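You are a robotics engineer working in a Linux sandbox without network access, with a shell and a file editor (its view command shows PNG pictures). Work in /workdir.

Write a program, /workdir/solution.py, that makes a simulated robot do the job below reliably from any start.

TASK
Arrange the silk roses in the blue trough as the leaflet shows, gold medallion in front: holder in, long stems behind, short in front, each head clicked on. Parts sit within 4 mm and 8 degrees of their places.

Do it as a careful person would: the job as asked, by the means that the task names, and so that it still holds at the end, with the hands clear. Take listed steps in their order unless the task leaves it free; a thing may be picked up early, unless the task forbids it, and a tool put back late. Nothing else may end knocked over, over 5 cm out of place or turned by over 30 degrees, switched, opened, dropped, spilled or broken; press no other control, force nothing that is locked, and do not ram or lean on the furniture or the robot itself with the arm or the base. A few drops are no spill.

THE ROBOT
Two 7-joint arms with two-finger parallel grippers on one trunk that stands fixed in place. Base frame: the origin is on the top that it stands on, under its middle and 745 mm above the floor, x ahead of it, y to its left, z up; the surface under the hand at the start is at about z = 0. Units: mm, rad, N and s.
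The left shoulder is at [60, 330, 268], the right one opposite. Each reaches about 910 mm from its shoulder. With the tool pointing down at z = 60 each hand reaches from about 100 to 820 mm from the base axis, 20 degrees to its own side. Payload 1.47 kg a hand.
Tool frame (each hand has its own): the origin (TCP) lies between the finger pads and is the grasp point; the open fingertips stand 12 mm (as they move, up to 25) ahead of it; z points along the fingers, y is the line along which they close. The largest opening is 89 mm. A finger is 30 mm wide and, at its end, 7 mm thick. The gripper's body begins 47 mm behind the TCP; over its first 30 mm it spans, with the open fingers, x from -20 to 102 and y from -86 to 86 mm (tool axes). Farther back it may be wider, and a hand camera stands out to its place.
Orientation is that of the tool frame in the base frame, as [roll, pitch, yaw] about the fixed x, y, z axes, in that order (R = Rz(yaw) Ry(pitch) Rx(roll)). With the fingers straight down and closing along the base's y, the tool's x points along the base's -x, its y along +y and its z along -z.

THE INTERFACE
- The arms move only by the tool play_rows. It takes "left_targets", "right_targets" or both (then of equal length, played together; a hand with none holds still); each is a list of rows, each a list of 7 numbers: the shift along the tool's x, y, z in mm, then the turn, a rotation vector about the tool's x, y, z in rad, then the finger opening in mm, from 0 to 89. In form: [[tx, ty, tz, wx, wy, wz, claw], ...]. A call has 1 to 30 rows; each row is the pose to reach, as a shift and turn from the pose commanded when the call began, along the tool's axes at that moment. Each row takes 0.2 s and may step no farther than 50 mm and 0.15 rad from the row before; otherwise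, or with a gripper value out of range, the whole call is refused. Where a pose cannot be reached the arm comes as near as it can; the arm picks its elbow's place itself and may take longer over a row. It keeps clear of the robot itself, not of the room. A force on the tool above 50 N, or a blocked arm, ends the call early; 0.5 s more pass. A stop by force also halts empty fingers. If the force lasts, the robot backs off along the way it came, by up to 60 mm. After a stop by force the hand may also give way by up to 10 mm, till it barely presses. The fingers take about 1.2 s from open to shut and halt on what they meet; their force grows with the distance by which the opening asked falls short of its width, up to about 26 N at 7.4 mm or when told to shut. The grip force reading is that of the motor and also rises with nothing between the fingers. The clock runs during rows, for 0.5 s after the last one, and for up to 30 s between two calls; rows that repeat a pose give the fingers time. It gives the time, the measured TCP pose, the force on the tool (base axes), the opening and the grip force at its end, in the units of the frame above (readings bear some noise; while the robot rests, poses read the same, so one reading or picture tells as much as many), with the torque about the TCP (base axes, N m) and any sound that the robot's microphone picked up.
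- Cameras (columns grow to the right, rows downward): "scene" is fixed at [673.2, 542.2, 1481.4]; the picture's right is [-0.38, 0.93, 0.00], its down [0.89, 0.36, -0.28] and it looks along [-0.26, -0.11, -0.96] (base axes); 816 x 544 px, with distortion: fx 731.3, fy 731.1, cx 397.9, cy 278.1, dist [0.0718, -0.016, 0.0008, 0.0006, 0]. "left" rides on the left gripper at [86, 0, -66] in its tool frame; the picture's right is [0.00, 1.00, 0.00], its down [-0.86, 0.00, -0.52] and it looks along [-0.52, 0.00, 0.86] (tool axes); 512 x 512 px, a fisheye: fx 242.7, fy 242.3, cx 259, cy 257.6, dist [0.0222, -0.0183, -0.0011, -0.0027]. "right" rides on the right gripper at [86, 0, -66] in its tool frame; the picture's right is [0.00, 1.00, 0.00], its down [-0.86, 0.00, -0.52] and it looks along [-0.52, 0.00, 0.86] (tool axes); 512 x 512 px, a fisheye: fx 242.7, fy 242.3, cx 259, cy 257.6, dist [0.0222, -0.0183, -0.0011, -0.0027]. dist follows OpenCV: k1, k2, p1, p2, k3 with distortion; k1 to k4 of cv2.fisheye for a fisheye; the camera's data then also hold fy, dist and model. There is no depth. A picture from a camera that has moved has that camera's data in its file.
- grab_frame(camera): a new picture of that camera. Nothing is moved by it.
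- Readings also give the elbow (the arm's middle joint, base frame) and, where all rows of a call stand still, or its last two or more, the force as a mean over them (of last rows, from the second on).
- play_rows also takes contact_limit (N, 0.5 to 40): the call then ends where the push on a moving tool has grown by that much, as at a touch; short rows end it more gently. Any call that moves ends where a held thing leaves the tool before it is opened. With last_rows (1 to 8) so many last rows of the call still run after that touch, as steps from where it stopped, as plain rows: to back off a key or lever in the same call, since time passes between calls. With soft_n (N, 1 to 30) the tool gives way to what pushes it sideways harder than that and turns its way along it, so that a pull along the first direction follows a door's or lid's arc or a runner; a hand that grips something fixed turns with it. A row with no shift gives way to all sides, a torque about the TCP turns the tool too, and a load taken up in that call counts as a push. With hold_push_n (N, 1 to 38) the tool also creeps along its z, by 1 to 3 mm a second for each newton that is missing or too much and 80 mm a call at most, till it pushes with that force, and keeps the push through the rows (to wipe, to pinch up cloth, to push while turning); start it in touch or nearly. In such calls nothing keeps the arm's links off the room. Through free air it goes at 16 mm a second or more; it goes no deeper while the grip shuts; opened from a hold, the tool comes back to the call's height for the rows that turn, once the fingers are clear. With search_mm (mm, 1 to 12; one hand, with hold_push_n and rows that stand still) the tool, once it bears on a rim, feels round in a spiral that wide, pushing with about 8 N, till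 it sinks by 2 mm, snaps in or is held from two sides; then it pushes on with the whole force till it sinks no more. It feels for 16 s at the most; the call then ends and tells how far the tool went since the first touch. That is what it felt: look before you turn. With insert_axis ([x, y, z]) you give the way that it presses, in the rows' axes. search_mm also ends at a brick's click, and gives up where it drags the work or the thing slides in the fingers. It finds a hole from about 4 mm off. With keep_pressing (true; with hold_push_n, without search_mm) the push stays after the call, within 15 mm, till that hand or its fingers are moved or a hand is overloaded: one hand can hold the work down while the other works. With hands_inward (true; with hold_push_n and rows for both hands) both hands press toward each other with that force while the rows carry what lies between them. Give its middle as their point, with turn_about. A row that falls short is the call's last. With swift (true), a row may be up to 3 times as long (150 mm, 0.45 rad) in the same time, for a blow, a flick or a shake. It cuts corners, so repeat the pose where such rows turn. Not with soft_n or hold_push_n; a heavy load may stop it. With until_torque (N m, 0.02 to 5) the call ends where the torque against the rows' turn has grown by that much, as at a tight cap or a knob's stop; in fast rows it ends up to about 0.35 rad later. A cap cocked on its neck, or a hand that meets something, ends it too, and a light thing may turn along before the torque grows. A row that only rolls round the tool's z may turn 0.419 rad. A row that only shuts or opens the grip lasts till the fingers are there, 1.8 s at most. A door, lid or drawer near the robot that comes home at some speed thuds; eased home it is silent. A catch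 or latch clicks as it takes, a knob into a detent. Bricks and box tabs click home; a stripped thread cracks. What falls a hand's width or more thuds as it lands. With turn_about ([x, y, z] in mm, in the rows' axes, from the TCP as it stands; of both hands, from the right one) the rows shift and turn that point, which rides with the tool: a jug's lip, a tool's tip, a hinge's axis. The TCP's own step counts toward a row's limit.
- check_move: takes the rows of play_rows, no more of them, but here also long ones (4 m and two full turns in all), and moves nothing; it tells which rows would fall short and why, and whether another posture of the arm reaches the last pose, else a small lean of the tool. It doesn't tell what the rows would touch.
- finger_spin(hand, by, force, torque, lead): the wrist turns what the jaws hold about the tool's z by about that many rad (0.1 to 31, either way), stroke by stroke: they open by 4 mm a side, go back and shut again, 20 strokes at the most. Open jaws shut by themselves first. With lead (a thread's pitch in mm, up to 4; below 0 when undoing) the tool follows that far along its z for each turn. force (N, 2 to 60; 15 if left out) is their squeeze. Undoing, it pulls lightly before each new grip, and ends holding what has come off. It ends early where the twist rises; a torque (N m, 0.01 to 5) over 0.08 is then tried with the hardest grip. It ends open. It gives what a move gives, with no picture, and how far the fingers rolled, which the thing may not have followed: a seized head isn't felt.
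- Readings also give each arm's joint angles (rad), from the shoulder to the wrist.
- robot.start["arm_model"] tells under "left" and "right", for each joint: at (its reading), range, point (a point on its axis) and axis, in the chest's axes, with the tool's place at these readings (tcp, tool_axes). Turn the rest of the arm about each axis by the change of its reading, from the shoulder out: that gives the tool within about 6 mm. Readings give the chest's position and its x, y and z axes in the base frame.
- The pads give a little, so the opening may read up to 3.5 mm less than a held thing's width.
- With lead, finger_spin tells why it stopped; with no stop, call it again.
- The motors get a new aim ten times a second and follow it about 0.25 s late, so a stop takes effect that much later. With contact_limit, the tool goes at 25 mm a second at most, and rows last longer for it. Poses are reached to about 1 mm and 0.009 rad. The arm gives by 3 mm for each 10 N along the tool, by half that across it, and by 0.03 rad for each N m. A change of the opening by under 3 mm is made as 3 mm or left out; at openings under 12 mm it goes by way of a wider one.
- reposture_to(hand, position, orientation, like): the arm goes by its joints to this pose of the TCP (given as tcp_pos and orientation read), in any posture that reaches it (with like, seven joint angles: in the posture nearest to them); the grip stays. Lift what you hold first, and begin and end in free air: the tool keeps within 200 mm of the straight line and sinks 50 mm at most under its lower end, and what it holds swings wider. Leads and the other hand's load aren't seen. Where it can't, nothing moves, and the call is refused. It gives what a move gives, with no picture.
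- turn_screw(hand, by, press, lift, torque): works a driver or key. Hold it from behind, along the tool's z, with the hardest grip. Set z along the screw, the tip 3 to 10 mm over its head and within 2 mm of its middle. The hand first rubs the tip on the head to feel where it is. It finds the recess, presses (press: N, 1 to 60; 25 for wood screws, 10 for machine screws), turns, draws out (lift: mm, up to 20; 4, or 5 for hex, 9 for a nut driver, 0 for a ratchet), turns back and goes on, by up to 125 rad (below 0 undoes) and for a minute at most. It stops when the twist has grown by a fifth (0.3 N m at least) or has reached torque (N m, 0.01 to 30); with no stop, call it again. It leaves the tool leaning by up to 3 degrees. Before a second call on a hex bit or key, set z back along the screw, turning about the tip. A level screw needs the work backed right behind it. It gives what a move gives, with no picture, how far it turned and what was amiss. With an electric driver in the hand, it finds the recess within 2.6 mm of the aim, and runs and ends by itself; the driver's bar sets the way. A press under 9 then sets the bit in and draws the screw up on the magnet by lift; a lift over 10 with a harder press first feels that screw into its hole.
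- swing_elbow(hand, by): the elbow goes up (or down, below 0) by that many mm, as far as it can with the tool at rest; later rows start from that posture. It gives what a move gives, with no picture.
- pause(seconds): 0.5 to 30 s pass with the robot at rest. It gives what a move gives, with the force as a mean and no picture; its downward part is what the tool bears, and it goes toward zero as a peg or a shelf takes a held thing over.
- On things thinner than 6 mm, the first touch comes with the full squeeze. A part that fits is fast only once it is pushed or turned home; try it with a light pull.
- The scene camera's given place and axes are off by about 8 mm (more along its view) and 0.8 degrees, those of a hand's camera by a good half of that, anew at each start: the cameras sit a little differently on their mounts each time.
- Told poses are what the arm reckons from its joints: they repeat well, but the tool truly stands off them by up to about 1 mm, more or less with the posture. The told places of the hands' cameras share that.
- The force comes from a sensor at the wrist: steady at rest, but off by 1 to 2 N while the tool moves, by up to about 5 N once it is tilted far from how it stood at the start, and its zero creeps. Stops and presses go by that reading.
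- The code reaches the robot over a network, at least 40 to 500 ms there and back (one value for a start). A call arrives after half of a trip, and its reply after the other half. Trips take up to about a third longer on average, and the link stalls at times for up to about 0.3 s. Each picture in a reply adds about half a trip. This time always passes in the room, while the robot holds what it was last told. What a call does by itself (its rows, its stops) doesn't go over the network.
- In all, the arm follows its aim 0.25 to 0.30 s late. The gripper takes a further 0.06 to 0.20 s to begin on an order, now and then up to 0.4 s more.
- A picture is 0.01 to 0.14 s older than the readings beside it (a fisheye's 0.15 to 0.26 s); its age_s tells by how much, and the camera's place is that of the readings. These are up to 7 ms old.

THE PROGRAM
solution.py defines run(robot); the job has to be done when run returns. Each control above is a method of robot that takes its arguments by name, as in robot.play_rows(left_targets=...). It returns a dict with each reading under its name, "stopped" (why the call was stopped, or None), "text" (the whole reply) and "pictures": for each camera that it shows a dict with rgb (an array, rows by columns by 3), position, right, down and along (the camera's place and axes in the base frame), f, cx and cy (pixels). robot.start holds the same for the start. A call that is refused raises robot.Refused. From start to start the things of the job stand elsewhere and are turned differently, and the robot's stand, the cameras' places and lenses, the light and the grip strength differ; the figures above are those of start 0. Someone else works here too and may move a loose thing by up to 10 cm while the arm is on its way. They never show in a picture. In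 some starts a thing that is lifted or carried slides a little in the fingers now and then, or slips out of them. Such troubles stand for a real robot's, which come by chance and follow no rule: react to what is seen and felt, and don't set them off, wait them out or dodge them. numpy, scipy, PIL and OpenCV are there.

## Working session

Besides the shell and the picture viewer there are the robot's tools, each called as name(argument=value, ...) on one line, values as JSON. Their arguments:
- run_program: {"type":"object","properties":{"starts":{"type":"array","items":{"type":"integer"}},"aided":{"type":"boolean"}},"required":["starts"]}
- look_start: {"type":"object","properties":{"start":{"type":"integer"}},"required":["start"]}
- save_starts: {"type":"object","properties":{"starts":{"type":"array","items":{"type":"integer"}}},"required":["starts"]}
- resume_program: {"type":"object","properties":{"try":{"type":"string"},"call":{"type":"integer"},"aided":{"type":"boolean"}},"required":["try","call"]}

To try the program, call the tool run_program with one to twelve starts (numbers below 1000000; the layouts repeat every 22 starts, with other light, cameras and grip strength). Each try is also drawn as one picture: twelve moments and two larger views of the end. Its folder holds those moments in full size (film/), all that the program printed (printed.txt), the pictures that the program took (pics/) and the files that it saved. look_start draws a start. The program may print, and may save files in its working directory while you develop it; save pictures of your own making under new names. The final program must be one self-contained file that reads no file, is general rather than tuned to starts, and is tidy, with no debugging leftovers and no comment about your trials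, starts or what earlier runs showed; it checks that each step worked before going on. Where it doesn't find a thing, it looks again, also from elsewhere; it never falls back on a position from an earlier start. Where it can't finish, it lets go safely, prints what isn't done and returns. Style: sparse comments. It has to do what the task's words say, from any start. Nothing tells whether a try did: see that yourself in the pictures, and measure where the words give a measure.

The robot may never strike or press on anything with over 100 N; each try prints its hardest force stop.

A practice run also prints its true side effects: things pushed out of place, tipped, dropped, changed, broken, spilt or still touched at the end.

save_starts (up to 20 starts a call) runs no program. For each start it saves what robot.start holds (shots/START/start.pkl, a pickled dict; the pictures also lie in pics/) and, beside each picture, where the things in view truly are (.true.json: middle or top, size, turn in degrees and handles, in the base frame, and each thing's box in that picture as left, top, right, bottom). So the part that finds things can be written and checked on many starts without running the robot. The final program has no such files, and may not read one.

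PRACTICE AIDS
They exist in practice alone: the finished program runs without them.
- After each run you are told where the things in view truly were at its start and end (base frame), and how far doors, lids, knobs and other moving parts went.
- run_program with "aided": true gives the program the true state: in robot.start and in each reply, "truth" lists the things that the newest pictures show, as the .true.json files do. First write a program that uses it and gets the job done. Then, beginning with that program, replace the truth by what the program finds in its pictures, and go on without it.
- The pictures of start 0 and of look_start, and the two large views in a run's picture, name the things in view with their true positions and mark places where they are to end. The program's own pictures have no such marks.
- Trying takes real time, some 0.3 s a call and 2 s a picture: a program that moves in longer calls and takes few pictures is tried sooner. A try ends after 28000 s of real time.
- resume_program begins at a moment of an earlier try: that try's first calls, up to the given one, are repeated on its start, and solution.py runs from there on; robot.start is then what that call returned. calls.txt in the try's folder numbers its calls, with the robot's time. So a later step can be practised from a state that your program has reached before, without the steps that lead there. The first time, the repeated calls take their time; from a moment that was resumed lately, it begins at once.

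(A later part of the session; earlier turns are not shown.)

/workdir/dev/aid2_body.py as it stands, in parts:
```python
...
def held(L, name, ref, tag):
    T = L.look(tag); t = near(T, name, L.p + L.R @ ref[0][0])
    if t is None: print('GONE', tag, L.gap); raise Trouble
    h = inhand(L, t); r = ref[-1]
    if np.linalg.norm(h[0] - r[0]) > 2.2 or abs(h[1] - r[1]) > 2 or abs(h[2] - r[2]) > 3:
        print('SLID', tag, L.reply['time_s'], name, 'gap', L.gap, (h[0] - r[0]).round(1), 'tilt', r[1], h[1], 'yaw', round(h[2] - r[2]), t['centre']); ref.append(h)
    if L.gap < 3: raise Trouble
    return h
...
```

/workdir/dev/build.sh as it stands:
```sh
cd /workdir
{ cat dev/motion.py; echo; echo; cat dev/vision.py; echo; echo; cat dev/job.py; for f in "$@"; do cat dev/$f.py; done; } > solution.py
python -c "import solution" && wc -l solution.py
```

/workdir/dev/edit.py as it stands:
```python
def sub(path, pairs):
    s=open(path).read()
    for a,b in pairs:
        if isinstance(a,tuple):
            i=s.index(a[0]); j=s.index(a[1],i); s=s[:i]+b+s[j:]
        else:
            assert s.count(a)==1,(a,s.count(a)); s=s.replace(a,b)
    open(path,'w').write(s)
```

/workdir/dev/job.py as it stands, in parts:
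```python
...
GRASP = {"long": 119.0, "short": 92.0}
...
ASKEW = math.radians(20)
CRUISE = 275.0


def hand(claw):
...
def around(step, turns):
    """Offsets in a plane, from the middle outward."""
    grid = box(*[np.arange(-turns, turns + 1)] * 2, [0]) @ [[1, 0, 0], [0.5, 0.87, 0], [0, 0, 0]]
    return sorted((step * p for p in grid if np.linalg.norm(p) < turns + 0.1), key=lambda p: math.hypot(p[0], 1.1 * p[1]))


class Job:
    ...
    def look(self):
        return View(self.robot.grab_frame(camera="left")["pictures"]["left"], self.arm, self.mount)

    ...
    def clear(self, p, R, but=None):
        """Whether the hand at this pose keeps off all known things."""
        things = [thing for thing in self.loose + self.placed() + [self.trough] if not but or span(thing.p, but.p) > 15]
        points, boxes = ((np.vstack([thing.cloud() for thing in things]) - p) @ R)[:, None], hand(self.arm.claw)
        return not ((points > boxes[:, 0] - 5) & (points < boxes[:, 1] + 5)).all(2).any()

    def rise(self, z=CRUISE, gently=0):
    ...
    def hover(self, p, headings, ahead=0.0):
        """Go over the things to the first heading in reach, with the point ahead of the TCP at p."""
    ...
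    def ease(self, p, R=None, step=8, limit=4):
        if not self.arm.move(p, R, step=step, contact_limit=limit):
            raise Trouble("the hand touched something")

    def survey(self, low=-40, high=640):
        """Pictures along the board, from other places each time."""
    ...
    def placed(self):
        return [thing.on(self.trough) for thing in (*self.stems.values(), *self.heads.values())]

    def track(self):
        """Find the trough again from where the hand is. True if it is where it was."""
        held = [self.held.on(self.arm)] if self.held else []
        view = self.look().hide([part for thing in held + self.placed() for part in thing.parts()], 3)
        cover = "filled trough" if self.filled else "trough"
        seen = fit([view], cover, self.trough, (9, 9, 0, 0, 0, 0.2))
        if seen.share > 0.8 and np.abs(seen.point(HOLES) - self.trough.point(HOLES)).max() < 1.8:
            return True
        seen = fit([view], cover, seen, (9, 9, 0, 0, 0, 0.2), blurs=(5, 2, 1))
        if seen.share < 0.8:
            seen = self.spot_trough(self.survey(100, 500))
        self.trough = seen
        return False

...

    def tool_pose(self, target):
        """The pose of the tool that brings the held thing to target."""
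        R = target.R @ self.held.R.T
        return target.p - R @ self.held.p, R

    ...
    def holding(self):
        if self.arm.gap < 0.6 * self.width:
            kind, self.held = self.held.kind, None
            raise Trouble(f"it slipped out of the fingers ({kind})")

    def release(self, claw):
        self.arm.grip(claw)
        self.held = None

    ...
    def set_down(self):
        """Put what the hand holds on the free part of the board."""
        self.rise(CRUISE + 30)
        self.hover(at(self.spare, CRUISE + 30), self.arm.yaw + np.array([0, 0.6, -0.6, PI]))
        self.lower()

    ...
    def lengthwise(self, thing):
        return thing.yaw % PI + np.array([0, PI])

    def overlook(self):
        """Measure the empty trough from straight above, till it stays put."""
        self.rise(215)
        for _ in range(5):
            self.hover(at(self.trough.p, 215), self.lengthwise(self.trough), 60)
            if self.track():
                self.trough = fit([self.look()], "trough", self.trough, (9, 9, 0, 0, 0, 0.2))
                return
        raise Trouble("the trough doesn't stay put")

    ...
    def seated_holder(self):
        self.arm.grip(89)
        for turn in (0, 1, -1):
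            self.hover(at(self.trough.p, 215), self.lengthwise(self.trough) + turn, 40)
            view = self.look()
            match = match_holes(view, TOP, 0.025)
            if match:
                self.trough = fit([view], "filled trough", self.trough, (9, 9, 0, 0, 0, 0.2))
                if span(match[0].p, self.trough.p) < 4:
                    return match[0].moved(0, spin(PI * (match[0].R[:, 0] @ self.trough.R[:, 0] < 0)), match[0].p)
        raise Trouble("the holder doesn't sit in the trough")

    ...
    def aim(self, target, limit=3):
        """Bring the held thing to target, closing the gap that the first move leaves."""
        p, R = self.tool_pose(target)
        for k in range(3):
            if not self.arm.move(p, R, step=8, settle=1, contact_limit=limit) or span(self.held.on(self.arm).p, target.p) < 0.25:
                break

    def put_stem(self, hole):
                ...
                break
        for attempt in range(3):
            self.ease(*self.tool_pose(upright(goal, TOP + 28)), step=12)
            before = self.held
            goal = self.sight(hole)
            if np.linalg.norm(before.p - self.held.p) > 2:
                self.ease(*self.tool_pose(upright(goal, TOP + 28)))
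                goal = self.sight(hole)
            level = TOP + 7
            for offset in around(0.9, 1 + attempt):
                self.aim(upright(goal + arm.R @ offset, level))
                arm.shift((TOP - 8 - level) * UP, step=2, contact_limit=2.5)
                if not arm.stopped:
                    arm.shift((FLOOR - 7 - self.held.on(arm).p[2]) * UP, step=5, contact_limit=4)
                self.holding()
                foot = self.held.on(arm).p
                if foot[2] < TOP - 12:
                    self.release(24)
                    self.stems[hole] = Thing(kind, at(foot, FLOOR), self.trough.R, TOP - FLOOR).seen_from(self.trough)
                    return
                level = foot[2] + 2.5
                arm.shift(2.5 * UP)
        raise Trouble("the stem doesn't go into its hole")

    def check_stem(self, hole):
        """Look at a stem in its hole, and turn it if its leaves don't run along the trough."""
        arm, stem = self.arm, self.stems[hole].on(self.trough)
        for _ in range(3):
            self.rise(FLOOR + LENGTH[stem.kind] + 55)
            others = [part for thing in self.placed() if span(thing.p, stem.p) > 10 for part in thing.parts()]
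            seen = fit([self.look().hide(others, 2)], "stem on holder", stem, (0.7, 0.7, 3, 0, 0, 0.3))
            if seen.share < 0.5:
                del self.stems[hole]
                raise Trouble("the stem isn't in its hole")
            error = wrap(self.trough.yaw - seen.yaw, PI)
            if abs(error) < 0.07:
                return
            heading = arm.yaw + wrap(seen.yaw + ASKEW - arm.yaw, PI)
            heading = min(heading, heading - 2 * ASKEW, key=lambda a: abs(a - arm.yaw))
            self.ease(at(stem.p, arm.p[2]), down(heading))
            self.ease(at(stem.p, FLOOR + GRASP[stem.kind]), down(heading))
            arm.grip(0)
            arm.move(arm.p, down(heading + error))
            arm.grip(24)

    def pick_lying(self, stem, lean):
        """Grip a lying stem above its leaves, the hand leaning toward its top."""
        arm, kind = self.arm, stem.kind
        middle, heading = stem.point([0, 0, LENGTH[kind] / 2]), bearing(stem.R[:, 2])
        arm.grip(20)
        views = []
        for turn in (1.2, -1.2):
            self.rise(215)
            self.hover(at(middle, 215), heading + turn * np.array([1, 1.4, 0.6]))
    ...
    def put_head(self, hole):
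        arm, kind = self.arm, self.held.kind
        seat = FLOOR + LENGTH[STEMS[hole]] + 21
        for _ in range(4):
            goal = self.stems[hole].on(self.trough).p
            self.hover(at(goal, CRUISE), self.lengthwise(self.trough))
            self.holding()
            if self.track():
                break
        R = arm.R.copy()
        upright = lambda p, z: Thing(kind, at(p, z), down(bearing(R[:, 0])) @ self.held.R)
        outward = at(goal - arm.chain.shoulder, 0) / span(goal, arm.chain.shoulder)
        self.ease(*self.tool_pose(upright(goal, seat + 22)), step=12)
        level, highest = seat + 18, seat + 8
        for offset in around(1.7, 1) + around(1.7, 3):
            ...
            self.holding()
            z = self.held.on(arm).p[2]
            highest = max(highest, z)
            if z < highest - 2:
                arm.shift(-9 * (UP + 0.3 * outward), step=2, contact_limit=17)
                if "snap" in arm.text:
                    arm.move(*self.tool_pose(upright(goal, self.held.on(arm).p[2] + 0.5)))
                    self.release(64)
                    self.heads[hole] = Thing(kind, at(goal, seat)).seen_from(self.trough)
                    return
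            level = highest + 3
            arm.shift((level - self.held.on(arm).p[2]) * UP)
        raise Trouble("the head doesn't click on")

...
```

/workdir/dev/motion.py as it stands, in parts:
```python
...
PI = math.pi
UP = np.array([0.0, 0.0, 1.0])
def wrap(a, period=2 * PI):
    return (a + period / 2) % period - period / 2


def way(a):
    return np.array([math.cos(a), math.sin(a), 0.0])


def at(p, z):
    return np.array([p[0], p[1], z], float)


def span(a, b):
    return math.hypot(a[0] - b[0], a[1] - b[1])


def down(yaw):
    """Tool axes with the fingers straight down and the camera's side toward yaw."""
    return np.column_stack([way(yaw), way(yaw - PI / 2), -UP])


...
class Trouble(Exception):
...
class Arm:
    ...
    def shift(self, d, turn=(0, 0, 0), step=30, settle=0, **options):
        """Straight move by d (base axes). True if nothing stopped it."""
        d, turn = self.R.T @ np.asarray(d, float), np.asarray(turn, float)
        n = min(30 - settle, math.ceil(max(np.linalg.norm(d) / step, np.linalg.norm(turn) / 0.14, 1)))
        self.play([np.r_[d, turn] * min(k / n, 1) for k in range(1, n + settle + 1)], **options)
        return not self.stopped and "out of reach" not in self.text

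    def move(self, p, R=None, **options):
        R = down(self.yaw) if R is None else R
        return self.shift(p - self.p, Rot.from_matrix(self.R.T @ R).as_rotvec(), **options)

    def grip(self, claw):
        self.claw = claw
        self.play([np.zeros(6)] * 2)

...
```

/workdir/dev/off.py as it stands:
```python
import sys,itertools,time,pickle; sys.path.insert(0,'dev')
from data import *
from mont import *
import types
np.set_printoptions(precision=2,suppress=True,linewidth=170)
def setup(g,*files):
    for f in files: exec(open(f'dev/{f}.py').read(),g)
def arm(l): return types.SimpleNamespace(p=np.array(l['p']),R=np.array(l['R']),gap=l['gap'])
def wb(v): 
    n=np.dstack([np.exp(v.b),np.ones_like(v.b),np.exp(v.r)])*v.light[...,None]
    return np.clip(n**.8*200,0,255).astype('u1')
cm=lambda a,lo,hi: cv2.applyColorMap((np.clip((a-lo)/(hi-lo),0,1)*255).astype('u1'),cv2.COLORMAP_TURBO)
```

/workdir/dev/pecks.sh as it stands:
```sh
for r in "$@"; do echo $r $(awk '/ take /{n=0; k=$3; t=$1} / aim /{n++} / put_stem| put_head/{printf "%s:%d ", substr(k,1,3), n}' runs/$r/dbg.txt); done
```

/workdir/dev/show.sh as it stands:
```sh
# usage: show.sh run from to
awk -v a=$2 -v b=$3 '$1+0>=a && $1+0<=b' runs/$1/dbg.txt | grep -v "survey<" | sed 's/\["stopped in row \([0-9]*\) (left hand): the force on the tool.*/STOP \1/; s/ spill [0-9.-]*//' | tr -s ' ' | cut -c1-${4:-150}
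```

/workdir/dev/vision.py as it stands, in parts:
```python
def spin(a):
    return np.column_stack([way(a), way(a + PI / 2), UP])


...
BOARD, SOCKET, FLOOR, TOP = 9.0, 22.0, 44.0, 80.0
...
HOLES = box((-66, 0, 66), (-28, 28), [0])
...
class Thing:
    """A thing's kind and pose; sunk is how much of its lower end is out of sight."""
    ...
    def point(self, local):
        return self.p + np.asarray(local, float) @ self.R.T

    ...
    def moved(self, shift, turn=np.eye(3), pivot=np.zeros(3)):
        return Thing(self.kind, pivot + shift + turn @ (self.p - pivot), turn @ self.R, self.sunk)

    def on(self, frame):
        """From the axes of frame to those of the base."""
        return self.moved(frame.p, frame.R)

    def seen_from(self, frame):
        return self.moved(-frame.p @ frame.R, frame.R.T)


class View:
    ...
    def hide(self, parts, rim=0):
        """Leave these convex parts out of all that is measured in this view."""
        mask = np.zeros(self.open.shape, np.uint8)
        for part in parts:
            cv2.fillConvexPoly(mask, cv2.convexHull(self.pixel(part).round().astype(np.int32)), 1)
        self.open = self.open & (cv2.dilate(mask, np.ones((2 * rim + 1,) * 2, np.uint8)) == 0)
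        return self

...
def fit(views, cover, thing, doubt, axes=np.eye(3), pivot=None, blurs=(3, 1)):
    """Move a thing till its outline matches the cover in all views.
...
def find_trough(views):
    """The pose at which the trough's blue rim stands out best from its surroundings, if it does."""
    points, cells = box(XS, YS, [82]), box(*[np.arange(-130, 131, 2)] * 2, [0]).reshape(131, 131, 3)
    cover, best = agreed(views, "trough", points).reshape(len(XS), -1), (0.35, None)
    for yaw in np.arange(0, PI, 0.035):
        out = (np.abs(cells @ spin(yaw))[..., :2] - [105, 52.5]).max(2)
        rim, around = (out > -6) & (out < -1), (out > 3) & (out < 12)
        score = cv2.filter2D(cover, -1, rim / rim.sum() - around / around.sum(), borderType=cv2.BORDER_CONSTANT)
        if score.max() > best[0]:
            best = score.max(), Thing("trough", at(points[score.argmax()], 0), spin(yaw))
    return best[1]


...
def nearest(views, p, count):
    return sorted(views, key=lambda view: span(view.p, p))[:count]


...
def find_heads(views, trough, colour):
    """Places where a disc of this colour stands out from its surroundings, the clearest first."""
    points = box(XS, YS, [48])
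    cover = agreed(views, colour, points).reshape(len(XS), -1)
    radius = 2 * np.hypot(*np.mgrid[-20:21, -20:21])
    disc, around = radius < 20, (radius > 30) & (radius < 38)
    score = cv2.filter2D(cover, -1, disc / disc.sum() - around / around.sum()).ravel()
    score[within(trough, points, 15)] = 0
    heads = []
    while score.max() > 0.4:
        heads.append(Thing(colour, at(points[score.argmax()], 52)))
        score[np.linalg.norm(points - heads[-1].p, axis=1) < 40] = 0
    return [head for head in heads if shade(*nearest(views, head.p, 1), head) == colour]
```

```bash
cd /workdir && cat > dev/e2.py <<'E'
import sys; sys.path.insert(0,'dev')
from edit import sub
sub('dev/vision.py',[('(0.35, None)','(0.15, None)')])
sub('dev/job.py',[
 (('    def track(self):','    def tool_pose('),'''    def refit_trough(self, views, trough, blurs=(3, 1)):
        things = [thing.on(trough) for thing in (*self.stems.values(), *self.heads.values())]
        parts = [part for thing in things + ([self.held.on(self.arm)] if self.held else []) for part in thing.parts()]
        return fit([copy.copy(view).hide(parts, 3) for view in views], "filled trough" if self.filled else "trough",
                   trough, (9, 9, 0, 0, 0, 0.2), blurs=blurs)

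    def track(self):
        """Find the trough again from where the hand is. True if it is where it was."""
        view = self.look()
        seen = self.refit_trough([view], self.trough)
        if seen.share > 0.8 and np.abs(seen.point(HOLES) - self.trough.point(HOLES)).max() < 1.8:
            return True
        seen = self.refit_trough([view], seen, (5, 2, 1))
        self.trough = seen if seen.share > 0.8 else self.spot_trough(self.survey(100, 500))
        return False

    def spot_trough(self, views):
        seen = find_trough(views)
        if seen is None:
            raise Trouble("the trough isn't seen")
        if self.trough and seen.R[:, 0] @ self.trough.R[:, 0] < 0:
            seen = seen.moved(0, spin(PI), seen.p)
        return self.refit_trough(nearest(views, seen.p, 2), seen, (5, 2, 1))

'''),
 ('self.trough = fit([self.look()], "trough", self.trough, (9, 9, 0, 0, 0, 0.2))','self.trough = self.refit_trough([self.look()], self.trough)'),
 ('self.trough = fit([view], "filled trough", self.trough, (9, 9, 0, 0, 0, 0.2))','self.trough = self.refit_trough([view], self.trough)'),
 ('''        self.hover(at(self.spare, CRUISE + 30), self.arm.yaw + np.array([0, 0.6, -0.6, PI]))
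''','''        headings = self.arm.yaw + np.array([0, 0.8, -0.8, 1.6, -1.6, PI])
        self.hover(at(self.spare, CRUISE + 30), [a for a in headings if self.clear(at(self.spare, 45), down(a))] or headings)
'''),
 (('            level = TOP + 7\n','        raise Trouble("the stem doesn\'t go into'),'''            level, touched = TOP + 7, False
            for offset in [np.zeros(3)] + around(0.9, 1 + attempt):
                self.aim(upright(goal + arm.R @ offset, level))
                arm.shift((TOP - 8 - level) * UP, step=2, contact_limit=2.5)
                if not arm.stopped:
                    arm.shift((FLOOR - 7 - self.held.on(arm).p[2]) * UP, step=5, contact_limit=4)
                self.holding()
                foot = self.held.on(arm).p
                if foot[2] < TOP - 12:
                    self.release(24)
                    self.stems[hole] = Thing(kind, at(foot, FLOOR), self.trough.R, TOP - FLOOR).seen_from(self.trough)
                    return
                if not touched or foot[2] > TOP + 0.5:
                    # The touch tells how far along the line of sight the foot is.
                    ray, touched = self.held.p - LENS, True
                    self.held = self.held.moved(ray * (foot[2] - TOP) / ray[2])
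                level = self.held.on(arm).p[2] + 2.5
                arm.shift(2.5 * UP)
'''),
 ('CRUISE = 275.0\n','CRUISE = 275.0\nLENS = np.array([86.0, 0.0, -66.0])\n'),
 (('    def check_stem(','    def pick_lying('),'''    def check_stem(self, hole):
        """Look down on a stem in its hole, and turn it if its leaves don't run along the trough."""
        arm, stem = self.arm, self.stems[hole].on(self.trough)
        others = [part for thing in self.placed() if span(thing.p, stem.p) > 10 for part in thing.parts()]
        for turns in (2, 1, 0):
            self.rise(225)
            arm.move(at(stem.p, 225) - LENS[0] * way(arm.yaw))
            seen = fit([self.look().hide(others, 2)], "stem on holder", stem, (0.7, 0.7, 0, 0, 0, 0.3))
            if seen.share < 0.5:
                del self.stems[hole]
                raise Trouble("the stem isn't in its hole")
            error = wrap(self.trough.yaw - seen.yaw, PI)
            if not turns or abs(error) < 0.075:
                return
            heading = arm.yaw + wrap(seen.yaw + ASKEW - arm.yaw, PI)
            heading = min(heading, heading - 2 * ASKEW, key=lambda a: abs(a - arm.yaw))
            self.ease(at(stem.p, 225), down(heading), step=20)
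            self.ease(at(stem.p, FLOOR + GRASP[stem.kind]), down(heading))
            arm.grip(0)
            arm.move(arm.p, down(heading + error))
            arm.grip(24)

'''),
 ('''            self.hover(at(goal, CRUISE), self.lengthwise(self.trough))
''','''            self.hover(at(goal, CRUISE), self.trough.yaw + self.held.yaw + np.array([0, PI, 0.7, -0.7]))
'''),
 ('self.heads[hole] = Thing(kind, at(goal, seat))','self.heads[hole] = Thing(kind, at(goal, seat + 2.5))'),
])
sub('dev/vision.py',[('Thing(colour, at(points[score.argmax()], 52))','Thing(colour, at(points[score.argmax()], 52), spin(PI / 2))')])
E
python dev/e2.py; sh dev/build.sh dbg; python - <<'E'
import sys; sys.path.insert(0,'dev')
from off import *
setup(globals(),'motion','vision')
a=Thing('x',[0,0,0],down(1.0)); h=Thing('red',[0,0,0],spin(1.5)).seen_from(a); print(h.yaw, 'want heading = target + ', 1.0-1.5)
E
```

```text
1168 solution.py
-0.49999999999999994 want heading = target +  -0.5
```

run_program(starts=[119,128,127,112,110,120,124,126], aided=true)

```text
start 119: the program ran to its end; ended at 739 s after 526 calls; force stops 0; side effects: none; picture: runs/025_start119/film.png
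truly, at the start (base frame, mm): blue flower trough middle [303.0, 331.0, 47.0], turned 87.0 degrees; green stem holder middle [448.0, 323.0, 43.0], turned 87.0 degrees; long rose stem middle [260.0, 2.0, 73.0], turned 177.0 degrees; long rose stem middle [264.0, 77.0, 73.0], turned 177.0 degrees; long rose stem middle [268.0, 152.0, 73.0], turned 177.0 degrees; short rose stem middle [370.0, -22.0, 56.0], turned -40.0 degrees; short rose stem middle [394.0, 70.0, 56.0], turned 177.0 degrees; short rose stem middle [396.0, 161.0, 56.0], turned 15.0 degrees; white silk rose middle [422.0, 581.0, 42.0], turned 87.0 degrees; red silk rose middle [298.0, 506.0, 42.0], turned 87.0 degrees; white silk rose middle [307.0, 670.0, 42.0], turned 87.0 degrees; pink silk rose middle [418.0, 500.0, 42.0], turned 87.0 degrees; yellow silk rose middle [427.0, 663.0, 42.0], turned 87.0 degrees; pink silk rose middle [303.0, 588.0, 42.0], turned 87.0 degrees; brown work board middle [348.0, 328.0, 16.0], turned 87.0 degrees
truly, at the end (base frame, mm): blue flower trough middle [303.0, 331.0, 47.0], turned 87.0 degrees; green stem holder middle [304.0, 332.0, 70.0], turned 87.0 degrees; long rose stem middle [273.0, 268.0, 108.0], turned 87.0 degrees; long rose stem middle [276.0, 333.0, 108.0], turned 87.0 degrees; long rose stem middle [279.0, 399.0, 108.0], turned 87.0 degrees; short rose stem middle [328.0, 265.0, 91.0], turned 87.0 degrees; short rose stem middle [332.0, 331.0, 91.0], turned 86.0 degrees; short rose stem middle [335.0, 396.0, 91.0], turned 87.0 degrees; white silk rose middle [273.0, 268.0, 185.0], turned 83.0 degrees; red silk rose middle [276.0, 333.0, 185.0], turned 83.0 degrees; white silk rose middle [280.0, 398.0, 185.0], turned 83.0 degrees; pink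 silk rose middle [328.0, 265.0, 150.0], turned 84.0 degrees; yellow silk rose middle [332.0, 331.0, 150.0], turned 83.0 degrees; pink silk rose middle [335.0, 396.0, 150.0], turned 83.0 degrees; brown work board middle [348.0, 328.0, 16.0], turned 87.0 degrees

start 128: the program ran to its end; ended at 736 s after 491 calls; force stops 0; side effects: none; picture: runs/025_start128/film.png
truly, at the start (base frame, mm): blue flower trough middle [351.0, 300.0, 47.0], turned 90.0 degrees; green stem holder middle [496.0, 300.0, 43.0], turned 90.0 degrees; long rose stem middle [327.0, -30.0, 73.0], turned -180.0 degrees; long rose stem middle [327.0, 45.0, 73.0], turned -180.0 degrees; long rose stem middle [327.0, 120.0, 73.0], turned -180.0 degrees; short rose stem middle [440.0, -48.0, 56.0], turned -15.0 degrees; short rose stem middle [457.0, 45.0, 56.0], turned -180.0 degrees; short rose stem middle [457.0, 120.0, 56.0], turned -180.0 degrees; white silk rose middle [456.0, 557.0, 42.0], turned 90.0 degrees; red silk rose middle [336.0, 475.0, 42.0], turned 90.0 degrees; white silk rose middle [336.0, 639.0, 42.0], turned 90.0 degrees; pink silk rose middle [456.0, 475.0, 42.0], turned 90.0 degrees; yellow silk rose middle [456.0, 639.0, 42.0], turned 90.0 degrees; pink silk rose middle [336.0, 557.0, 42.0], turned 90.0 degrees; brown work board middle [396.0, 300.0, 16.0], turned 90.0 degrees
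truly, at the end (base frame, mm): blue flower trough middle [351.0, 300.0, 47.0], turned 90.0 degrees; green stem holder middle [352.0, 300.0, 70.0], turned 91.0 degrees; long rose stem middle [325.0, 234.0, 108.0], turned 90.0 degrees; long rose stem middle [325.0, 299.0, 108.0], turned 89.0 degrees; long rose stem middle [323.0, 366.0, 108.0], turned 91.0 degrees; short rose stem middle [381.0, 235.0, 91.0], turned 91.0 degrees; short rose stem middle [380.0, 300.0, 91.0], turned 90.0 degrees; short rose stem middle [379.0, 367.0, 91.0], turned 91.0 degrees; white silk rose middle [325.0, 234.0, 185.0], turned 90.0 degrees; red silk rose middle [325.0, 299.0, 185.0], turned 90.0 degrees; white silk rose middle [323.0, 366.0, 185.0], turned 90.0 degrees; pink silk rose middle [381.0, 235.0, 150.0], turned 91.0 degrees; yellow silk rose middle [380.0, 300.0, 150.0], turned 90.0 degrees; pink silk rose middle [379.0, 367.0, 150.0], turned 91.0 degrees; brown work board middle [396.0, 300.0, 16.0], turned 90.0 degrees

start 127: the program ran to its end; ended at 665 s after 468 calls; force stops 0; side effects: none; picture: runs/025_start127/film.png
truly, at the start (base frame, mm): blue flower trough middle [306.0, 314.0, 47.0], turned 88.0 degrees; green stem holder middle [451.0, 310.0, 43.0], turned 88.0 degrees; long rose stem middle [271.0, -15.0, 73.0], turned 178.0 degrees; long rose stem middle [274.0, 60.0, 73.0], turned 178.0 degrees; long rose stem middle [276.0, 135.0, 73.0], turned 178.0 degrees; short rose stem middle [401.0, -19.0, 56.0], turned 178.0 degrees; short rose stem middle [404.0, 56.0, 56.0], turned 178.0 degrees; short rose stem middle [406.0, 131.0, 56.0], turned 178.0 degrees; white silk rose middle [419.0, 568.0, 42.0], turned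 88.0 degrees; red silk rose middle [297.0, 490.0, 42.0], turned 88.0 degrees; white silk rose middle [302.0, 654.0, 42.0], turned 88.0 degrees; pink silk rose middle [417.0, 486.0, 42.0], turned 88.0 degrees; yellow silk rose middle [422.0, 650.0, 42.0], turned 88.0 degrees; pink silk rose middle [299.0, 572.0, 42.0], turned 88.0 degrees; brown work board middle [351.0, 313.0, 16.0], turned 88.0 degrees
truly, at the end (base frame, mm): blue flower trough middle [307.0, 314.0, 47.0], turned 88.0 degrees; green stem holder middle [306.0, 313.0, 70.0], turned 88.0 degrees; long rose stem middle [275.0, 248.0, 108.0], turned 88.0 degrees; long rose stem middle [278.0, 314.0, 108.0], turned 87.0 degrees; long rose stem middle [279.0, 380.0, 108.0], turned 89.0 degrees; short rose stem middle [331.0, 246.0, 91.0], turned 88.0 degrees; short rose stem middle [333.0, 312.0, 91.0], turned 89.0 degrees; short rose stem middle [335.0, 378.0, 91.0], turned 88.0 degrees; white silk rose middle [275.0, 248.0, 185.0], turned 78.0 degrees; red silk rose middle [278.0, 314.0, 185.0], turned 86.0 degrees; white silk rose middle [280.0, 381.0, 185.0], turned 87.0 degrees; pink silk rose middle [331.0, 246.0, 150.0], turned 86.0 degrees; yellow silk rose middle [333.0, 312.0, 150.0], turned 86.0 degrees; pink silk rose middle [335.0, 378.0, 150.0], turned 74.0 degrees; brown work board middle [351.0, 313.0, 16.0], turned 88.0 degrees

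start 112: the program ran to its end; ended at 834 s after 576 calls; force stops 0; side effects: none; picture: runs/025_start112/film.png
truly, at the start (base frame, mm): blue flower trough middle [305.0, 311.0, 47.0], turned 89.0 degrees; green stem holder middle [450.0, 308.0, 43.0], turned 89.0 degrees; long rose stem middle [272.0, -18.0, 73.0], turned 179.0 degrees; long rose stem middle [274.0, 57.0, 73.0], turned 179.0 degrees; long rose stem middle [276.0, 132.0, 73.0], turned 179.0 degrees; short rose stem middle [402.0, -21.0, 56.0], turned 179.0 degrees; short rose stem middle [404.0, 54.0, 56.0], turned 179.0 degrees; short rose stem middle [406.0, 129.0, 56.0], turned 179.0 degrees; white silk rose middle [416.0, 566.0, 42.0], turned 89.0 degrees; red silk rose middle [295.0, 487.0, 42.0], turned 89.0 degrees; white silk rose middle [299.0, 651.0, 42.0], turned 89.0 degrees; pink silk rose middle [414.0, 484.0, 42.0], turned 89.0 degrees; yellow silk rose middle [419.0, 648.0, 42.0], turned 89.0 degrees; pink silk rose middle [297.0, 569.0, 42.0], turned 89.0 degrees; brown work board middle [350.0, 310.0, 16.0], turned 89.0 degrees
truly, at the end (base frame, mm): blue flower trough middle [305.0, 311.0, 47.0], turned 89.0 degrees; green stem holder middle [304.0, 312.0, 70.0], turned 88.0 degrees; long rose stem middle [273.0, 247.0, 108.0], turned 88.0 degrees; long rose stem middle [276.0, 313.0, 108.0], turned 88.0 degrees; long rose stem middle [277.0, 378.0, 108.0], turned 88.0 degrees; short rose stem middle [330.0, 245.0, 91.0], turned 89.0 degrees; short rose stem middle [332.0, 311.0, 91.0], turned 88.0 degrees; short rose stem middle [334.0, 376.0, 91.0], turned 89.0 degrees; white silk rose middle [273.0, 247.0, 185.0], turned 87.0 degrees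; red silk rose middle [276.0, 313.0, 185.0], turned 87.0 degrees; white silk rose middle [277.0, 379.0, 185.0], turned 87.0 degrees; pink silk rose middle [330.0, 245.0, 150.0], turned 87.0 degrees; yellow silk rose middle [332.0, 311.0, 150.0], turned 87.0 degrees; pink silk rose middle [334.0, 376.0, 150.0], turned 87.0 degrees; brown work board middle [350.0, 310.0, 16.0], turned 89.0 degrees

start 110: the program ran to its end; ended at 681 s after 461 calls; force stops 0; side effects: none; picture: runs/025_start110/film.png
truly, at the start (base frame, mm): blue flower trough middle [280.0, 357.0, 47.0], turned 123.0 degrees; green stem holder middle [439.0, 349.0, 43.0], turned 93.0 degrees; long rose stem middle [286.0, 11.0, 73.0], turned -177.0 degrees; long rose stem middle [282.0, 86.0, 73.0], turned -177.0 degrees; long rose stem middle [279.0, 161.0, 73.0], turned -177.0 degrees; short rose stem middle [416.0, 17.0, 56.0], turned -177.0 degrees; short rose stem middle [412.0, 92.0, 56.0], turned -177.0 degrees; short rose stem middle [408.0, 167.0, 56.0], turned -177.0 degrees; white silk rose middle [386.0, 604.0, 42.0], turned 93.0 degrees; red silk rose middle [270.0, 516.0, 42.0], turned 93.0 degrees; white silk rose middle [262.0, 679.0, 42.0], turned 93.0 degrees; pink silk rose middle [390.0, 522.0, 42.0], turned 93.0 degrees; yellow silk rose middle [382.0, 686.0, 42.0], turned 93.0 degrees; pink silk rose middle [266.0, 598.0, 42.0], turned 93.0 degrees; rose leaflet middle [-14.0, 673.0, 133.0], turned 87.0 degrees; brown work board middle [339.0, 344.0, 16.0], turned 93.0 degrees
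truly, at the end (base frame, mm): blue flower trough middle [280.0, 357.0, 47.0], turned 123.0 degrees; green stem holder middle [277.0, 357.0, 70.0], turned 123.0 degrees; long rose stem middle [290.0, 287.0, 108.0], turned 123.0 degrees; long rose stem middle [253.0, 342.0, 108.0], turned 122.0 degrees; long rose stem middle [218.0, 397.0, 108.0], turned 123.0 degrees; short rose stem middle [336.0, 317.0, 91.0], turned 123.0 degrees; short rose stem middle [300.0, 372.0, 91.0], turned 122.0 degrees; short rose stem middle [265.0, 428.0, 91.0], turned 123.0 degrees; white silk rose middle [290.0, 287.0, 185.0], turned 126.0 degrees; red silk rose middle [253.0, 342.0, 185.0], turned 126.0 degrees; white silk rose middle [218.0, 397.0, 185.0], turned 126.0 degrees; pink silk rose middle [336.0, 317.0, 150.0], turned 126.0 degrees; yellow silk rose middle [300.0, 372.0, 150.0], turned 126.0 degrees; pink silk rose middle [265.0, 428.0, 150.0], turned 126.0 degrees; brown work board middle [339.0, 344.0, 16.0], turned 93.0 degrees

start 120: the program ran to its end; ended at 308 s after 272 calls; force stops 0; side effects: none; picture: runs/025_start120/film.png
truly, at the start (base frame, mm): blue flower trough middle [257.0, 328.0, 47.0], turned -75.0 degrees; green stem holder middle [421.0, 311.0, 43.0], turned 92.0 degrees; long rose stem middle [262.0, -25.0, 73.0], turned -178.0 degrees; long rose stem middle [260.0, 50.0, 73.0], turned -178.0 degrees; long rose stem middle [257.0, 125.0, 73.0], turned -178.0 degrees; short rose stem middle [392.0, -20.0, 56.0], turned -178.0 degrees; short rose stem middle [390.0, 55.0, 56.0], turned -178.0 degrees; short rose stem middle [387.0, 130.0, 56.0], turned -178.0 degrees; white silk rose middle [372.0,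 566.0, 42.0], turned 92.0 degrees; red silk rose middle [255.0, 480.0, 42.0], turned 92.0 degrees; white silk rose middle [249.0, 644.0, 42.0], turned 92.0 degrees; pink silk rose middle [374.0, 484.0, 42.0], turned 92.0 degrees; yellow silk rose middle [369.0, 648.0, 42.0], turned 92.0 degrees; pink silk rose middle [252.0, 562.0, 42.0], turned 92.0 degrees; rose leaflet middle [24.0, 654.0, 133.0], turned 90.0 degrees; brown work board middle [321.0, 307.0, 16.0], turned 92.0 degrees
truly, at the end (base frame, mm): blue flower trough middle [257.0, 328.0, 47.0], turned -75.0 degrees; green stem holder middle [421.0, 311.0, 43.0], turned 92.0 degrees; long rose stem middle [262.0, -25.0, 73.0], turned -178.0 degrees; long rose stem middle [260.0, 50.0, 73.0], turned -178.0 degrees; long rose stem middle [257.0, 125.0, 73.0], turned -178.0 degrees; short rose stem middle [392.0, -20.0, 56.0], turned -178.0 degrees; short rose stem middle [390.0, 55.0, 56.0], turned -178.0 degrees; short rose stem middle [387.0, 130.0, 56.0], turned -178.0 degrees; white silk rose middle [372.0, 566.0, 42.0], turned 92.0 degrees; red silk rose middle [255.0, 480.0, 42.0], turned 92.0 degrees; white silk rose middle [249.0, 644.0, 42.0], turned 92.0 degrees; pink silk rose middle [374.0, 484.0, 42.0], turned 92.0 degrees; yellow silk rose middle [369.0, 648.0, 42.0], turned 92.0 degrees; pink silk rose middle [252.0, 562.0, 42.0], turned 92.0 degrees; brown work board middle [321.0, 307.0, 16.0], turned 92.0 degrees
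finding the trough: a place is out of reach
finding the trough: a place is out of reach
finding the trough: a place is out of reach
finding the trough: a place is out of reach
not done: finding the trough
not done: stems and heads

start 124: the program ran to its end; ended at 1084 s after 611 calls; force stops 0; side effects: none; picture: runs/025_start124/film.png
truly, at the start (base frame, mm): blue flower trough middle [311.0, 327.0, 47.0], turned 91.0 degrees; green stem holder middle [456.0, 330.0, 43.0], turned 91.0 degrees; long rose stem middle [281.0, -20.0, 22.0], turned 55.0 degrees; long rose stem middle [291.0, 72.0, 73.0], turned -179.0 degrees; long rose stem middle [289.0, 147.0, 73.0], turned -179.0 degrees; short rose stem middle [422.0, 0.0, 56.0], turned -179.0 degrees; short rose stem middle [421.0, 74.0, 56.0], turned -179.0 degrees; short rose stem middle [419.0, 149.0, 56.0], turned -179.0 degrees; white silk rose middle [411.0, 586.0, 42.0], turned 91.0 degrees; red silk rose middle [292.0, 502.0, 42.0], turned 91.0 degrees; white silk rose middle [289.0, 666.0, 42.0], turned 91.0 degrees; pink silk rose middle [412.0, 504.0, 42.0], turned 91.0 degrees; yellow silk rose middle [409.0, 668.0, 42.0], turned 91.0 degrees; pink silk rose middle [291.0, 584.0, 42.0], turned 91.0 degrees; brown work board middle [356.0, 328.0, 16.0], turned 91.0 degrees
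truly, at the end (base frame, mm): blue flower trough middle [311.0, 327.0, 47.0], turned 91.0 degrees; green stem holder middle [313.0, 327.0, 70.0], turned 91.0 degrees; long rose stem middle [425.0, 263.0, 18.0], turned 146.0 degrees; long rose stem middle [285.0, 326.0, 108.0], turned 91.0 degrees; long rose stem middle [284.0, 393.0, 108.0], turned 90.0 degrees; short rose stem middle [342.0, 261.0, 91.0], turned 91.0 degrees; short rose stem middle [342.0, 328.0, 91.0], turned 91.0 degrees; short rose stem middle [340.0, 393.0, 91.0], turned 92.0 degrees; white silk rose middle [284.0, 392.0, 185.0], turned 93.0 degrees; red silk rose middle [285.0, 326.0, 185.0], turned 93.0 degrees; white silk rose middle [289.0, 666.0, 42.0], turned 91.0 degrees; pink silk rose middle [342.0, 261.0, 150.0], turned 92.0 degrees; yellow silk rose middle [342.0, 328.0, 150.0], turned 93.0 degrees; pink silk rose middle [340.0, 393.0, 150.0], turned 92.0 degrees; brown work board middle [356.0, 328.0, 16.0], turned 91.0 degrees
long stem: the stem isn't where it was
long stem: the stem isn't where it was
long stem: the stem isn't where it was
long stem: there is no room for the hand at the stem
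not done: long stem
not done: white head

start 126: the program ran to its end; ended at 1332 s after 663 calls; force stops 0; side effects: none; picture: runs/025_start126/film.png
truly, at the start (base frame, mm): blue flower trough middle [299.0, 312.0, 47.0], turned 90.0 degrees; green stem holder middle [444.0, 312.0, 43.0], turned 90.0 degrees; long rose stem middle [276.0, -18.0, 73.0], turned -180.0 degrees; long rose stem middle [276.0, 57.0, 73.0], turned -180.0 degrees; long rose stem middle [275.0, 132.0, 73.0], turned -180.0 degrees; short rose stem middle [471.0, -80.0, 11.0], turned 58.0 degrees; short rose stem middle [406.0, 57.0, 56.0], turned -180.0 degrees; short rose stem middle [405.0, 132.0, 56.0], turned -180.0 degrees; white silk rose middle [403.0, 569.0, 42.0], turned 90.0 degrees; red silk rose middle [284.0, 487.0, 42.0], turned 90.0 degrees; white silk rose middle [283.0, 651.0, 42.0], turned 90.0 degrees; pink silk rose middle [404.0, 487.0, 42.0], turned 90.0 degrees; yellow silk rose middle [403.0, 651.0, 42.0], turned 90.0 degrees; pink silk rose middle [283.0, 569.0, 42.0], turned 90.0 degrees; brown work board middle [344.0, 312.0, 16.0], turned 90.0 degrees; rose leaflet middle [22.0, 658.0, 133.0], turned 97.0 degrees
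truly, at the end (base frame, mm): blue flower trough middle [300.0, 312.0, 47.0], turned 90.0 degrees; green stem holder middle [299.0, 313.0, 70.0], turned 90.0 degrees; long rose stem middle [270.0, 248.0, 108.0], turned 91.0 degrees; long rose stem middle [270.0, 314.0, 108.0], turned 91.0 degrees; long rose stem middle [271.0, 380.0, 108.0], turned 90.0 degrees; short rose stem middle [327.0, 247.0, 91.0], turned 90.0 degrees; short rose stem middle [326.0, 313.0, 91.0], turned 90.0 degrees; short rose stem middle [327.0, 378.0, 91.0], turned 91.0 degrees; white silk rose middle [270.0, 248.0, 185.0], turned 91.0 degrees; red silk rose middle [270.0, 314.0, 185.0], turned 90.0 degrees; white silk rose middle [271.0, 380.0, 185.0], turned 90.0 degrees; pink silk rose middle [327.0, 247.0, 150.0], turned 90.0 degrees; yellow silk rose middle [326.0, 313.0, 150.0], turned 90.0 degrees; pink silk rose middle [327.0, 378.0, 150.0], turned 90.0 degrees; brown work board middle [345.0, 312.0, 16.0], turned 90.0 degrees
short stem: the stem isn't where it was
short stem: the stem isn't where it was
```

```bash
cd /workdir && sh dev/pecks.sh $(ls runs | grep ^025); grep -c "left the tool" runs/025*/dbg.txt; sh dev/show.sh 025_start120 0 90
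```

```text
025_start110 lon:3 lon:2 lon:2 sho:2 sho:1 sho:1 pin:1 yel:1 pin:1 whi:3 red:3 whi:3
025_start112 lon:2 lon:2 lon:4 sho:4 sho:7 sho:1 pin:3 yel:1 pin:10 whi:3 red:5 whi:7
025_start119 lon:6 lon:1 lon:4 sho:1 sho:1 sho:1 pin:1 yel:5 pin:3 whi:1 red:10 whi:3
025_start120
025_start124 lon:2 lon:1 sho:2 sho:1 sho:2 pin:1 yel:1 pin:1 red:3 whi:1
025_start126 lon:2 lon:2 lon:2 sho:1 sho:3 sho:1 pin:1 yel:1 pin:1 whi:1 red:7 whi:1
025_start127 lon:2 lon:1 lon:2 sho:2 sho:1 sho:2 pin:1 yel:3 pin:1 whi:1 red:5 whi:1
025_start128 lon:4 lon:2 lon:2 sho:1 sho:1 sho:1 pin:1 yel:3 pin:1 whi:1 red:11 whi:1
runs/025_start110/dbg.txt:0
runs/025_start112/dbg.txt:0
runs/025_start119/dbg.txt:0
runs/025_start120/dbg.txt:0
runs/025_start124/dbg.txt:0
runs/025_start126/dbg.txt:0
runs/025_start127/dbg.txt:0
runs/025_start128/dbg.txt:0
 30.0 look 6 prepare<g [464.1 255.4 217.3] 1.03 88.7
 33.4 look 7 prepare<g [425.7 247.1 217.4] 3.06 88.7
 35.0 look 8 prepare<g [433.8 376.5 165.3] 3.04 88.7
 38.4 look 9 prepare<g [393.3 372.7 164.8] -1.25 88.7
 42.0 look 10 prepare<g [354.9 302.8 217.4] -1.25 88.7
 47.5 look 11 prepare<g [358.3 325.3 165. ] 1.03 88.7
 47.5 calibrate 6 [ 1.93 2.6 6.25 -2.05 4.31 -1.09] 0.2296369322419166 err [-0.85 -0.58 0. ] yaw 0.1 tilt 0.0/0
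 47.5 fit refit_trough trough [256.01 327.33 0. ] d [ 0.01 -0.67 0. ] dyaw 0.9 share 0.98 err [-0.99 -0.67 0. ] yaw 0.2 tilt 0.0/0
 51.4 look 12 track<overlook [271.4 269.5 214.8] 1.83 88.7
 51.4 fit refit_trough trough [256.51 327.14 0. ] d [ 0.5 -0.19 0. ] dyaw -0.1 share 0.98 err [-0.49 -0.86 -0. ] yaw 0.1 tilt 0.0/0
 51.4 look 13 overlook<prepare [271.4 269.5 214.8] 1.83 88.7
 51.4 fit refit_trough trough [256.5 327.24 0. ] d [ 0.49 -0.09 0. ] dyaw 0.1 share 0.98 err [-0.5 -0.76 0. ] yaw 0.2 tilt 0.0/0
 54.9 look 14 prepare<g [318. 343.7 214.7] 0.26 88.7
 73.8 X [166.1 205.2 237.3] [ 0.1 -0.2 -0.1] ['the left upper arm leant on something, up to 8 N']
 75.1 X [159.3 205. 231.3] [ 0.1 -0.1 -0.2] ['the left upper arm leant on something, up to 20 N']
 75.1 TROUBLE a place is out of reach
 76.5 X [159.1 206. 275.2] [-0.3 -0.1 -0.4] ['the left upper arm leant on something, up to 19 N']
```

```bash
cd /workdir && for r in 025_start124 025_start126; do echo $r; grep -n "pick_lying\|TROUBLE\|lower\|take_stock \|best_fit" runs/$r/dbg.txt | grep -v "survey<" | awk '$2>200' | tr -s ' '| sed 's/^[0-9]*://' | cut -c1-170 | head -34; done
```

```text
025_start124
 211.1 look 41 pick_lying<stand_up [279.2 -18.9 110.1] 0.58 19.5
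 222.9 look 42 pick_lying<stand_up [278.4 -18.5 109.9] -1.81 19.5
 222.9 fit best_fit long [215.61 12.5 18.04] d [0.08 0.11 0.12] dyaw -0.2 share 0.93 err [-0.83 0.52 1.69] yaw -0.2 tilt 84.9/85
 280.4 lower long [454.82 423.11 26.77] lean 84.6
 288.7 look 43 pick_lying<stand_up [456.1 359.3 110.6] -0.35 19.5
 298.9 look 44 pick_lying<stand_up [456.6 359.6 110. ] -2.75 19.5
 298.9 fit best_fit short [445.3 418.87 24.99] d [-0.18 0.69 -0.67] dyaw 1.9 share 0.88 err [-0.7 19.67 2.64] yaw 9.5 tilt 95.4/95
 298.9 TROUBLE the stem isn't where it was
 329.8 fit best_fit short [422.46 74.29 9. ] d [-0.06 -0.03 0. ] dyaw 0.1 share 0.84 err [ 1.46 0.29 -0.5 ] yaw 1.5 tilt 0.0/0
 329.8 fit best_fit short [424.19 -0.61 9. ] d [-0.03 0.02 0. ] dyaw -0.0 share 0.84 err [ 1.19 0.39 -0.5 ] yaw -1.3 tilt 0.0/0
 329.8 fit best_fit short [421.03 149.42 9. ] d [-0.11 -0.01 0. ] dyaw -0.7 share 0.82 err [ 1.03 0.42 -0.5 ] yaw 1.1 tilt 0.0/0
 329.8 fit best_fit long [447.81 417.65 22.57] d [ 0.43 0.09 -0.43] dyaw -0.1 share 0.83 err [ 2.96 0.97 -0.34] yaw -0.8 tilt 94.4/95
 329.8 take_stock [('short', [422.0, 74.0, 9.0], 0.0), ('short', [424.0, -1.0, 9.0], 0.0), ('short', [421.0, 149.0, 9.0], 0.0), ('long', [448.0, 418.0, 23.0], 1.6), ('red
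 344.6 look 51 pick_lying<stand_up [451.7 354.1 109.9] 0.17 20.5
 355.7 look 52 pick_lying<stand_up [452.1 353.9 109.9] -2.71 20.5
 355.7 fit best_fit long [445.6 418.7 25.32] d [0.02 0.19 0.48] dyaw 0.1 share 0.93 err [0.49 2.05 1.97] yaw -0.3 tilt 94.8/95
 412.6 lower long [454.74 423.17 25.42] lean 94.8
 420.8 look 53 pick_lying<stand_up [456.2 359.4 110.1] -0.35 19.5
 431.1 look 54 pick_lying<stand_up [455.6 360.2 110.1] -2.75 19.5
 431.1 fit best_fit long [455.21 423.35 24.84] d [-0.18 0.17 0.27] dyaw 0.1 share 0.93 err [0.38 1.59 1.41] yaw 0.1 tilt 94.9/95
 469.7 lower long [455.13 329.65 7.76] lean 0.2
 486.7 TROUBLE the stem isn't where it was
 503.6 fit best_fit short [421.73 73.85 9. ] d [0.04 0.03 0. ] dyaw -0.2 share 0.89 err [ 0.73 -0.15 -0.5 ] yaw 0.8 tilt 0.0/0
 503.6 fit best_fit short [423.28 -1.01 9. ] d [0.12 0.03 0. ] dyaw -0.1 share 0.90 err [ 0.28 -0.01 -0.5 ] yaw -0.3 tilt 0.0/0
 503.6 fit best_fit short [420.31 149.02 9. ] d [ 0. -0.01 0. ] dyaw 0.3 share 0.89 err [ 0.31 0.02 -0.5 ] yaw 0.5 tilt 0.0/0
 503.6 fit best_fit long [456. 333.07 26.95] d [ 0.8 0.33 -1.09] dyaw 0.6 share 0.83 err [ 2.08 -2.03 0.13] yaw 0.6 tilt 97.9/95
 503.6 take_stock [('short', [422.0, 74.0, 9.0], 0.0), ('short', [423.0, -1.0, 9.0], 0.0), ('short', [420.0, 149.0, 9.0], 0.0), ('long', [456.0, 333.0, 27.0], 1.7), ('red
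 516.7 look 63 pick_lying<stand_up [448.5 396.6 110.1] 2.89 20.5
 527.0 look 64 pick_lying<stand_up [447.3 395.5 110.4] 0.5 20.5
 527.0 fit best_fit long [455.55 332.65 24.87] d [0.02 0.49 0.07] dyaw 0.0 share 0.89 err [ 0.48 -2.24 1.36] yaw -179.8 tilt 94.9/95
 582.1 lower long [454.14 424.57 24.47] lean 94.9
 590.4 look 65 pick_lying<stand_up [455.8 360.8 109.9] -0.35 19.5
 600.6 look 66 pick_lying<stand_up [455.8 361.6 110.2] -2.75 19.5
 600.6 fit best_fit long [454.75 423.87 26. ] d [-0.02 0.13 0.01] dyaw 0.1 share 0.89 err [0.12 2.13 2.43] yaw -172.2 tilt 95.0/95
025_start126
 447.5 look 60 pick_lying<stand_up [468.5 -78.7 109.7] 0.65 19.5
 458.9 look 61 pick_lying<stand_up [469.3 -79.1 110.3] -1.75 19.5
 458.9 fit best_fit short [429.78 -53.61 16.63] d [-0.24 0.13 -0.64] dyaw 0.2 share 0.94 err [-1.85 1.98 1.57] yaw 0.2 tilt 95.0/96
 506.1 lower short [445.98 229.42 25.13] lean 94.7
 518.8 look 62 pick_lying<stand_up [446.2 275.9 109.7] -3.02 20.3
 531.1 look 63 pick_lying<stand_up [445.8 276.2 110.9] 0.37 20.3
 531.1 fit best_fit short [445.18 228.37 14.28] d [ 0.03 -0.24 -0.02] dyaw -0.0 share 0.93 err [-0.21 -1.48 1.93] yaw 0.5 tilt 83.0/84
 573.3 lower short [444.26 313.58 7.47] lean 0.1
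 586.2 TROUBLE the stem isn't where it was
 610.8 fit best_fit short [444.28 318.72 13.07] d [ 0.58 -0.17 -1.1 ] dyaw 0.6 share 0.84 err [ 0.07 -0.92 0.78] yaw -0.3 tilt 82.9/84
 610.8 take_stock [('short', [444.0, 319.0, 13.0], 1.4), ('white', [402.0, 570.0, 52.0], 0.0), ('white', [284.0, 656.0, 52.0], 0.0), ('pink', [406.0, 486.0, 52.0], 0.0), 
 623.7 look 71 pick_lying<stand_up [460. 362.2 109.9] 2.42 19.9
 636.1 look 72 pick_lying<stand_up [459.8 362. 110.2] -0.46 19.9
 636.1 fit best_fit short [443.04 317.92 14.4 ] d [-0.08 -0.14 -0.04] dyaw -0.1 share 0.94 err [-0.69 -1.86 1.9 ] yaw -0.7 tilt 83.2/84
 697.1 lower short [444.94 230.33 15.54] lean 83.1
 709.8 look 73 pick_lying<stand_up [445.3 276.6 109.6] -3.03 19.5
 722.1 look 74 pick_lying<stand_up [445.1 276.6 110.4] 0.37 19.5
 722.1 fit best_fit short [440.94 229.56 14.41] d [-0.03 -0.23 0.03] dyaw -0.1 share 0.93 err [-0.45 -1.37 2.15] yaw -0.0 tilt 82.9/84
 764.8 lower short [444.69 311.9 7.83] lean 0.2
 777.5 TROUBLE the stem isn't where it was
 799.0 fit best_fit short [444.33 315.55 13.3 ] d [ 1.41 -0.2 -4.78] dyaw 1.1 share 0.80 err [-0.56 -0.52 0.46] yaw -1.0 tilt 83.6/84
 799.0 take_stock [('short', [444.0, 316.0, 13.0], 1.5), ('white', [402.0, 572.0, 52.0], 0.0), ('white', [280.0, 656.0, 52.0], 0.0), ('pink', [280.0, 568.0, 52.0], 0.0), 
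 812.5 look 83 pick_lying<stand_up [449.8 361.5 109.8] 2.66 20.3
 823.9 look 84 pick_lying<stand_up [447.8 362. 109.4] 0.26 20.3
 823.9 fit best_fit short [444.18 314.47 13.68] d [ 0.12 -0.25 -0.19] dyaw 0.2 share 0.93 err [-0.67 -1.7 1.6 ] yaw -0.3 tilt 82.7/84
 881.1 lower short [444.28 230.08 14.25] lean 82.5
 893.9 look 85 pick_lying<stand_up [444.2 276.6 110.1] -3.03 19.5
 906.3 look 86 pick_lying<stand_up [444.2 276.5 110.6] 0.38 19.5
 906.3 fit best_fit short [442.42 229.59 14.2 ] d [ 0. -0.23 0.11] dyaw -0.1 share 0.94 err [-0. -1.3 1.98] yaw 0.3 tilt 82.9/84
 947.4 lower short [444.4 310.8 7.84] lean 0.5
1022.5 take_stock [('white', [408.0, 570.0, 52.0], 0.0), ('white', [280.0, 656.0, 52.0], 0.0), ('pink', [406.0, 486.0, 52.0], 0.0), ('pink', [280.0, 568.0, 52.0], 0.0), (
```

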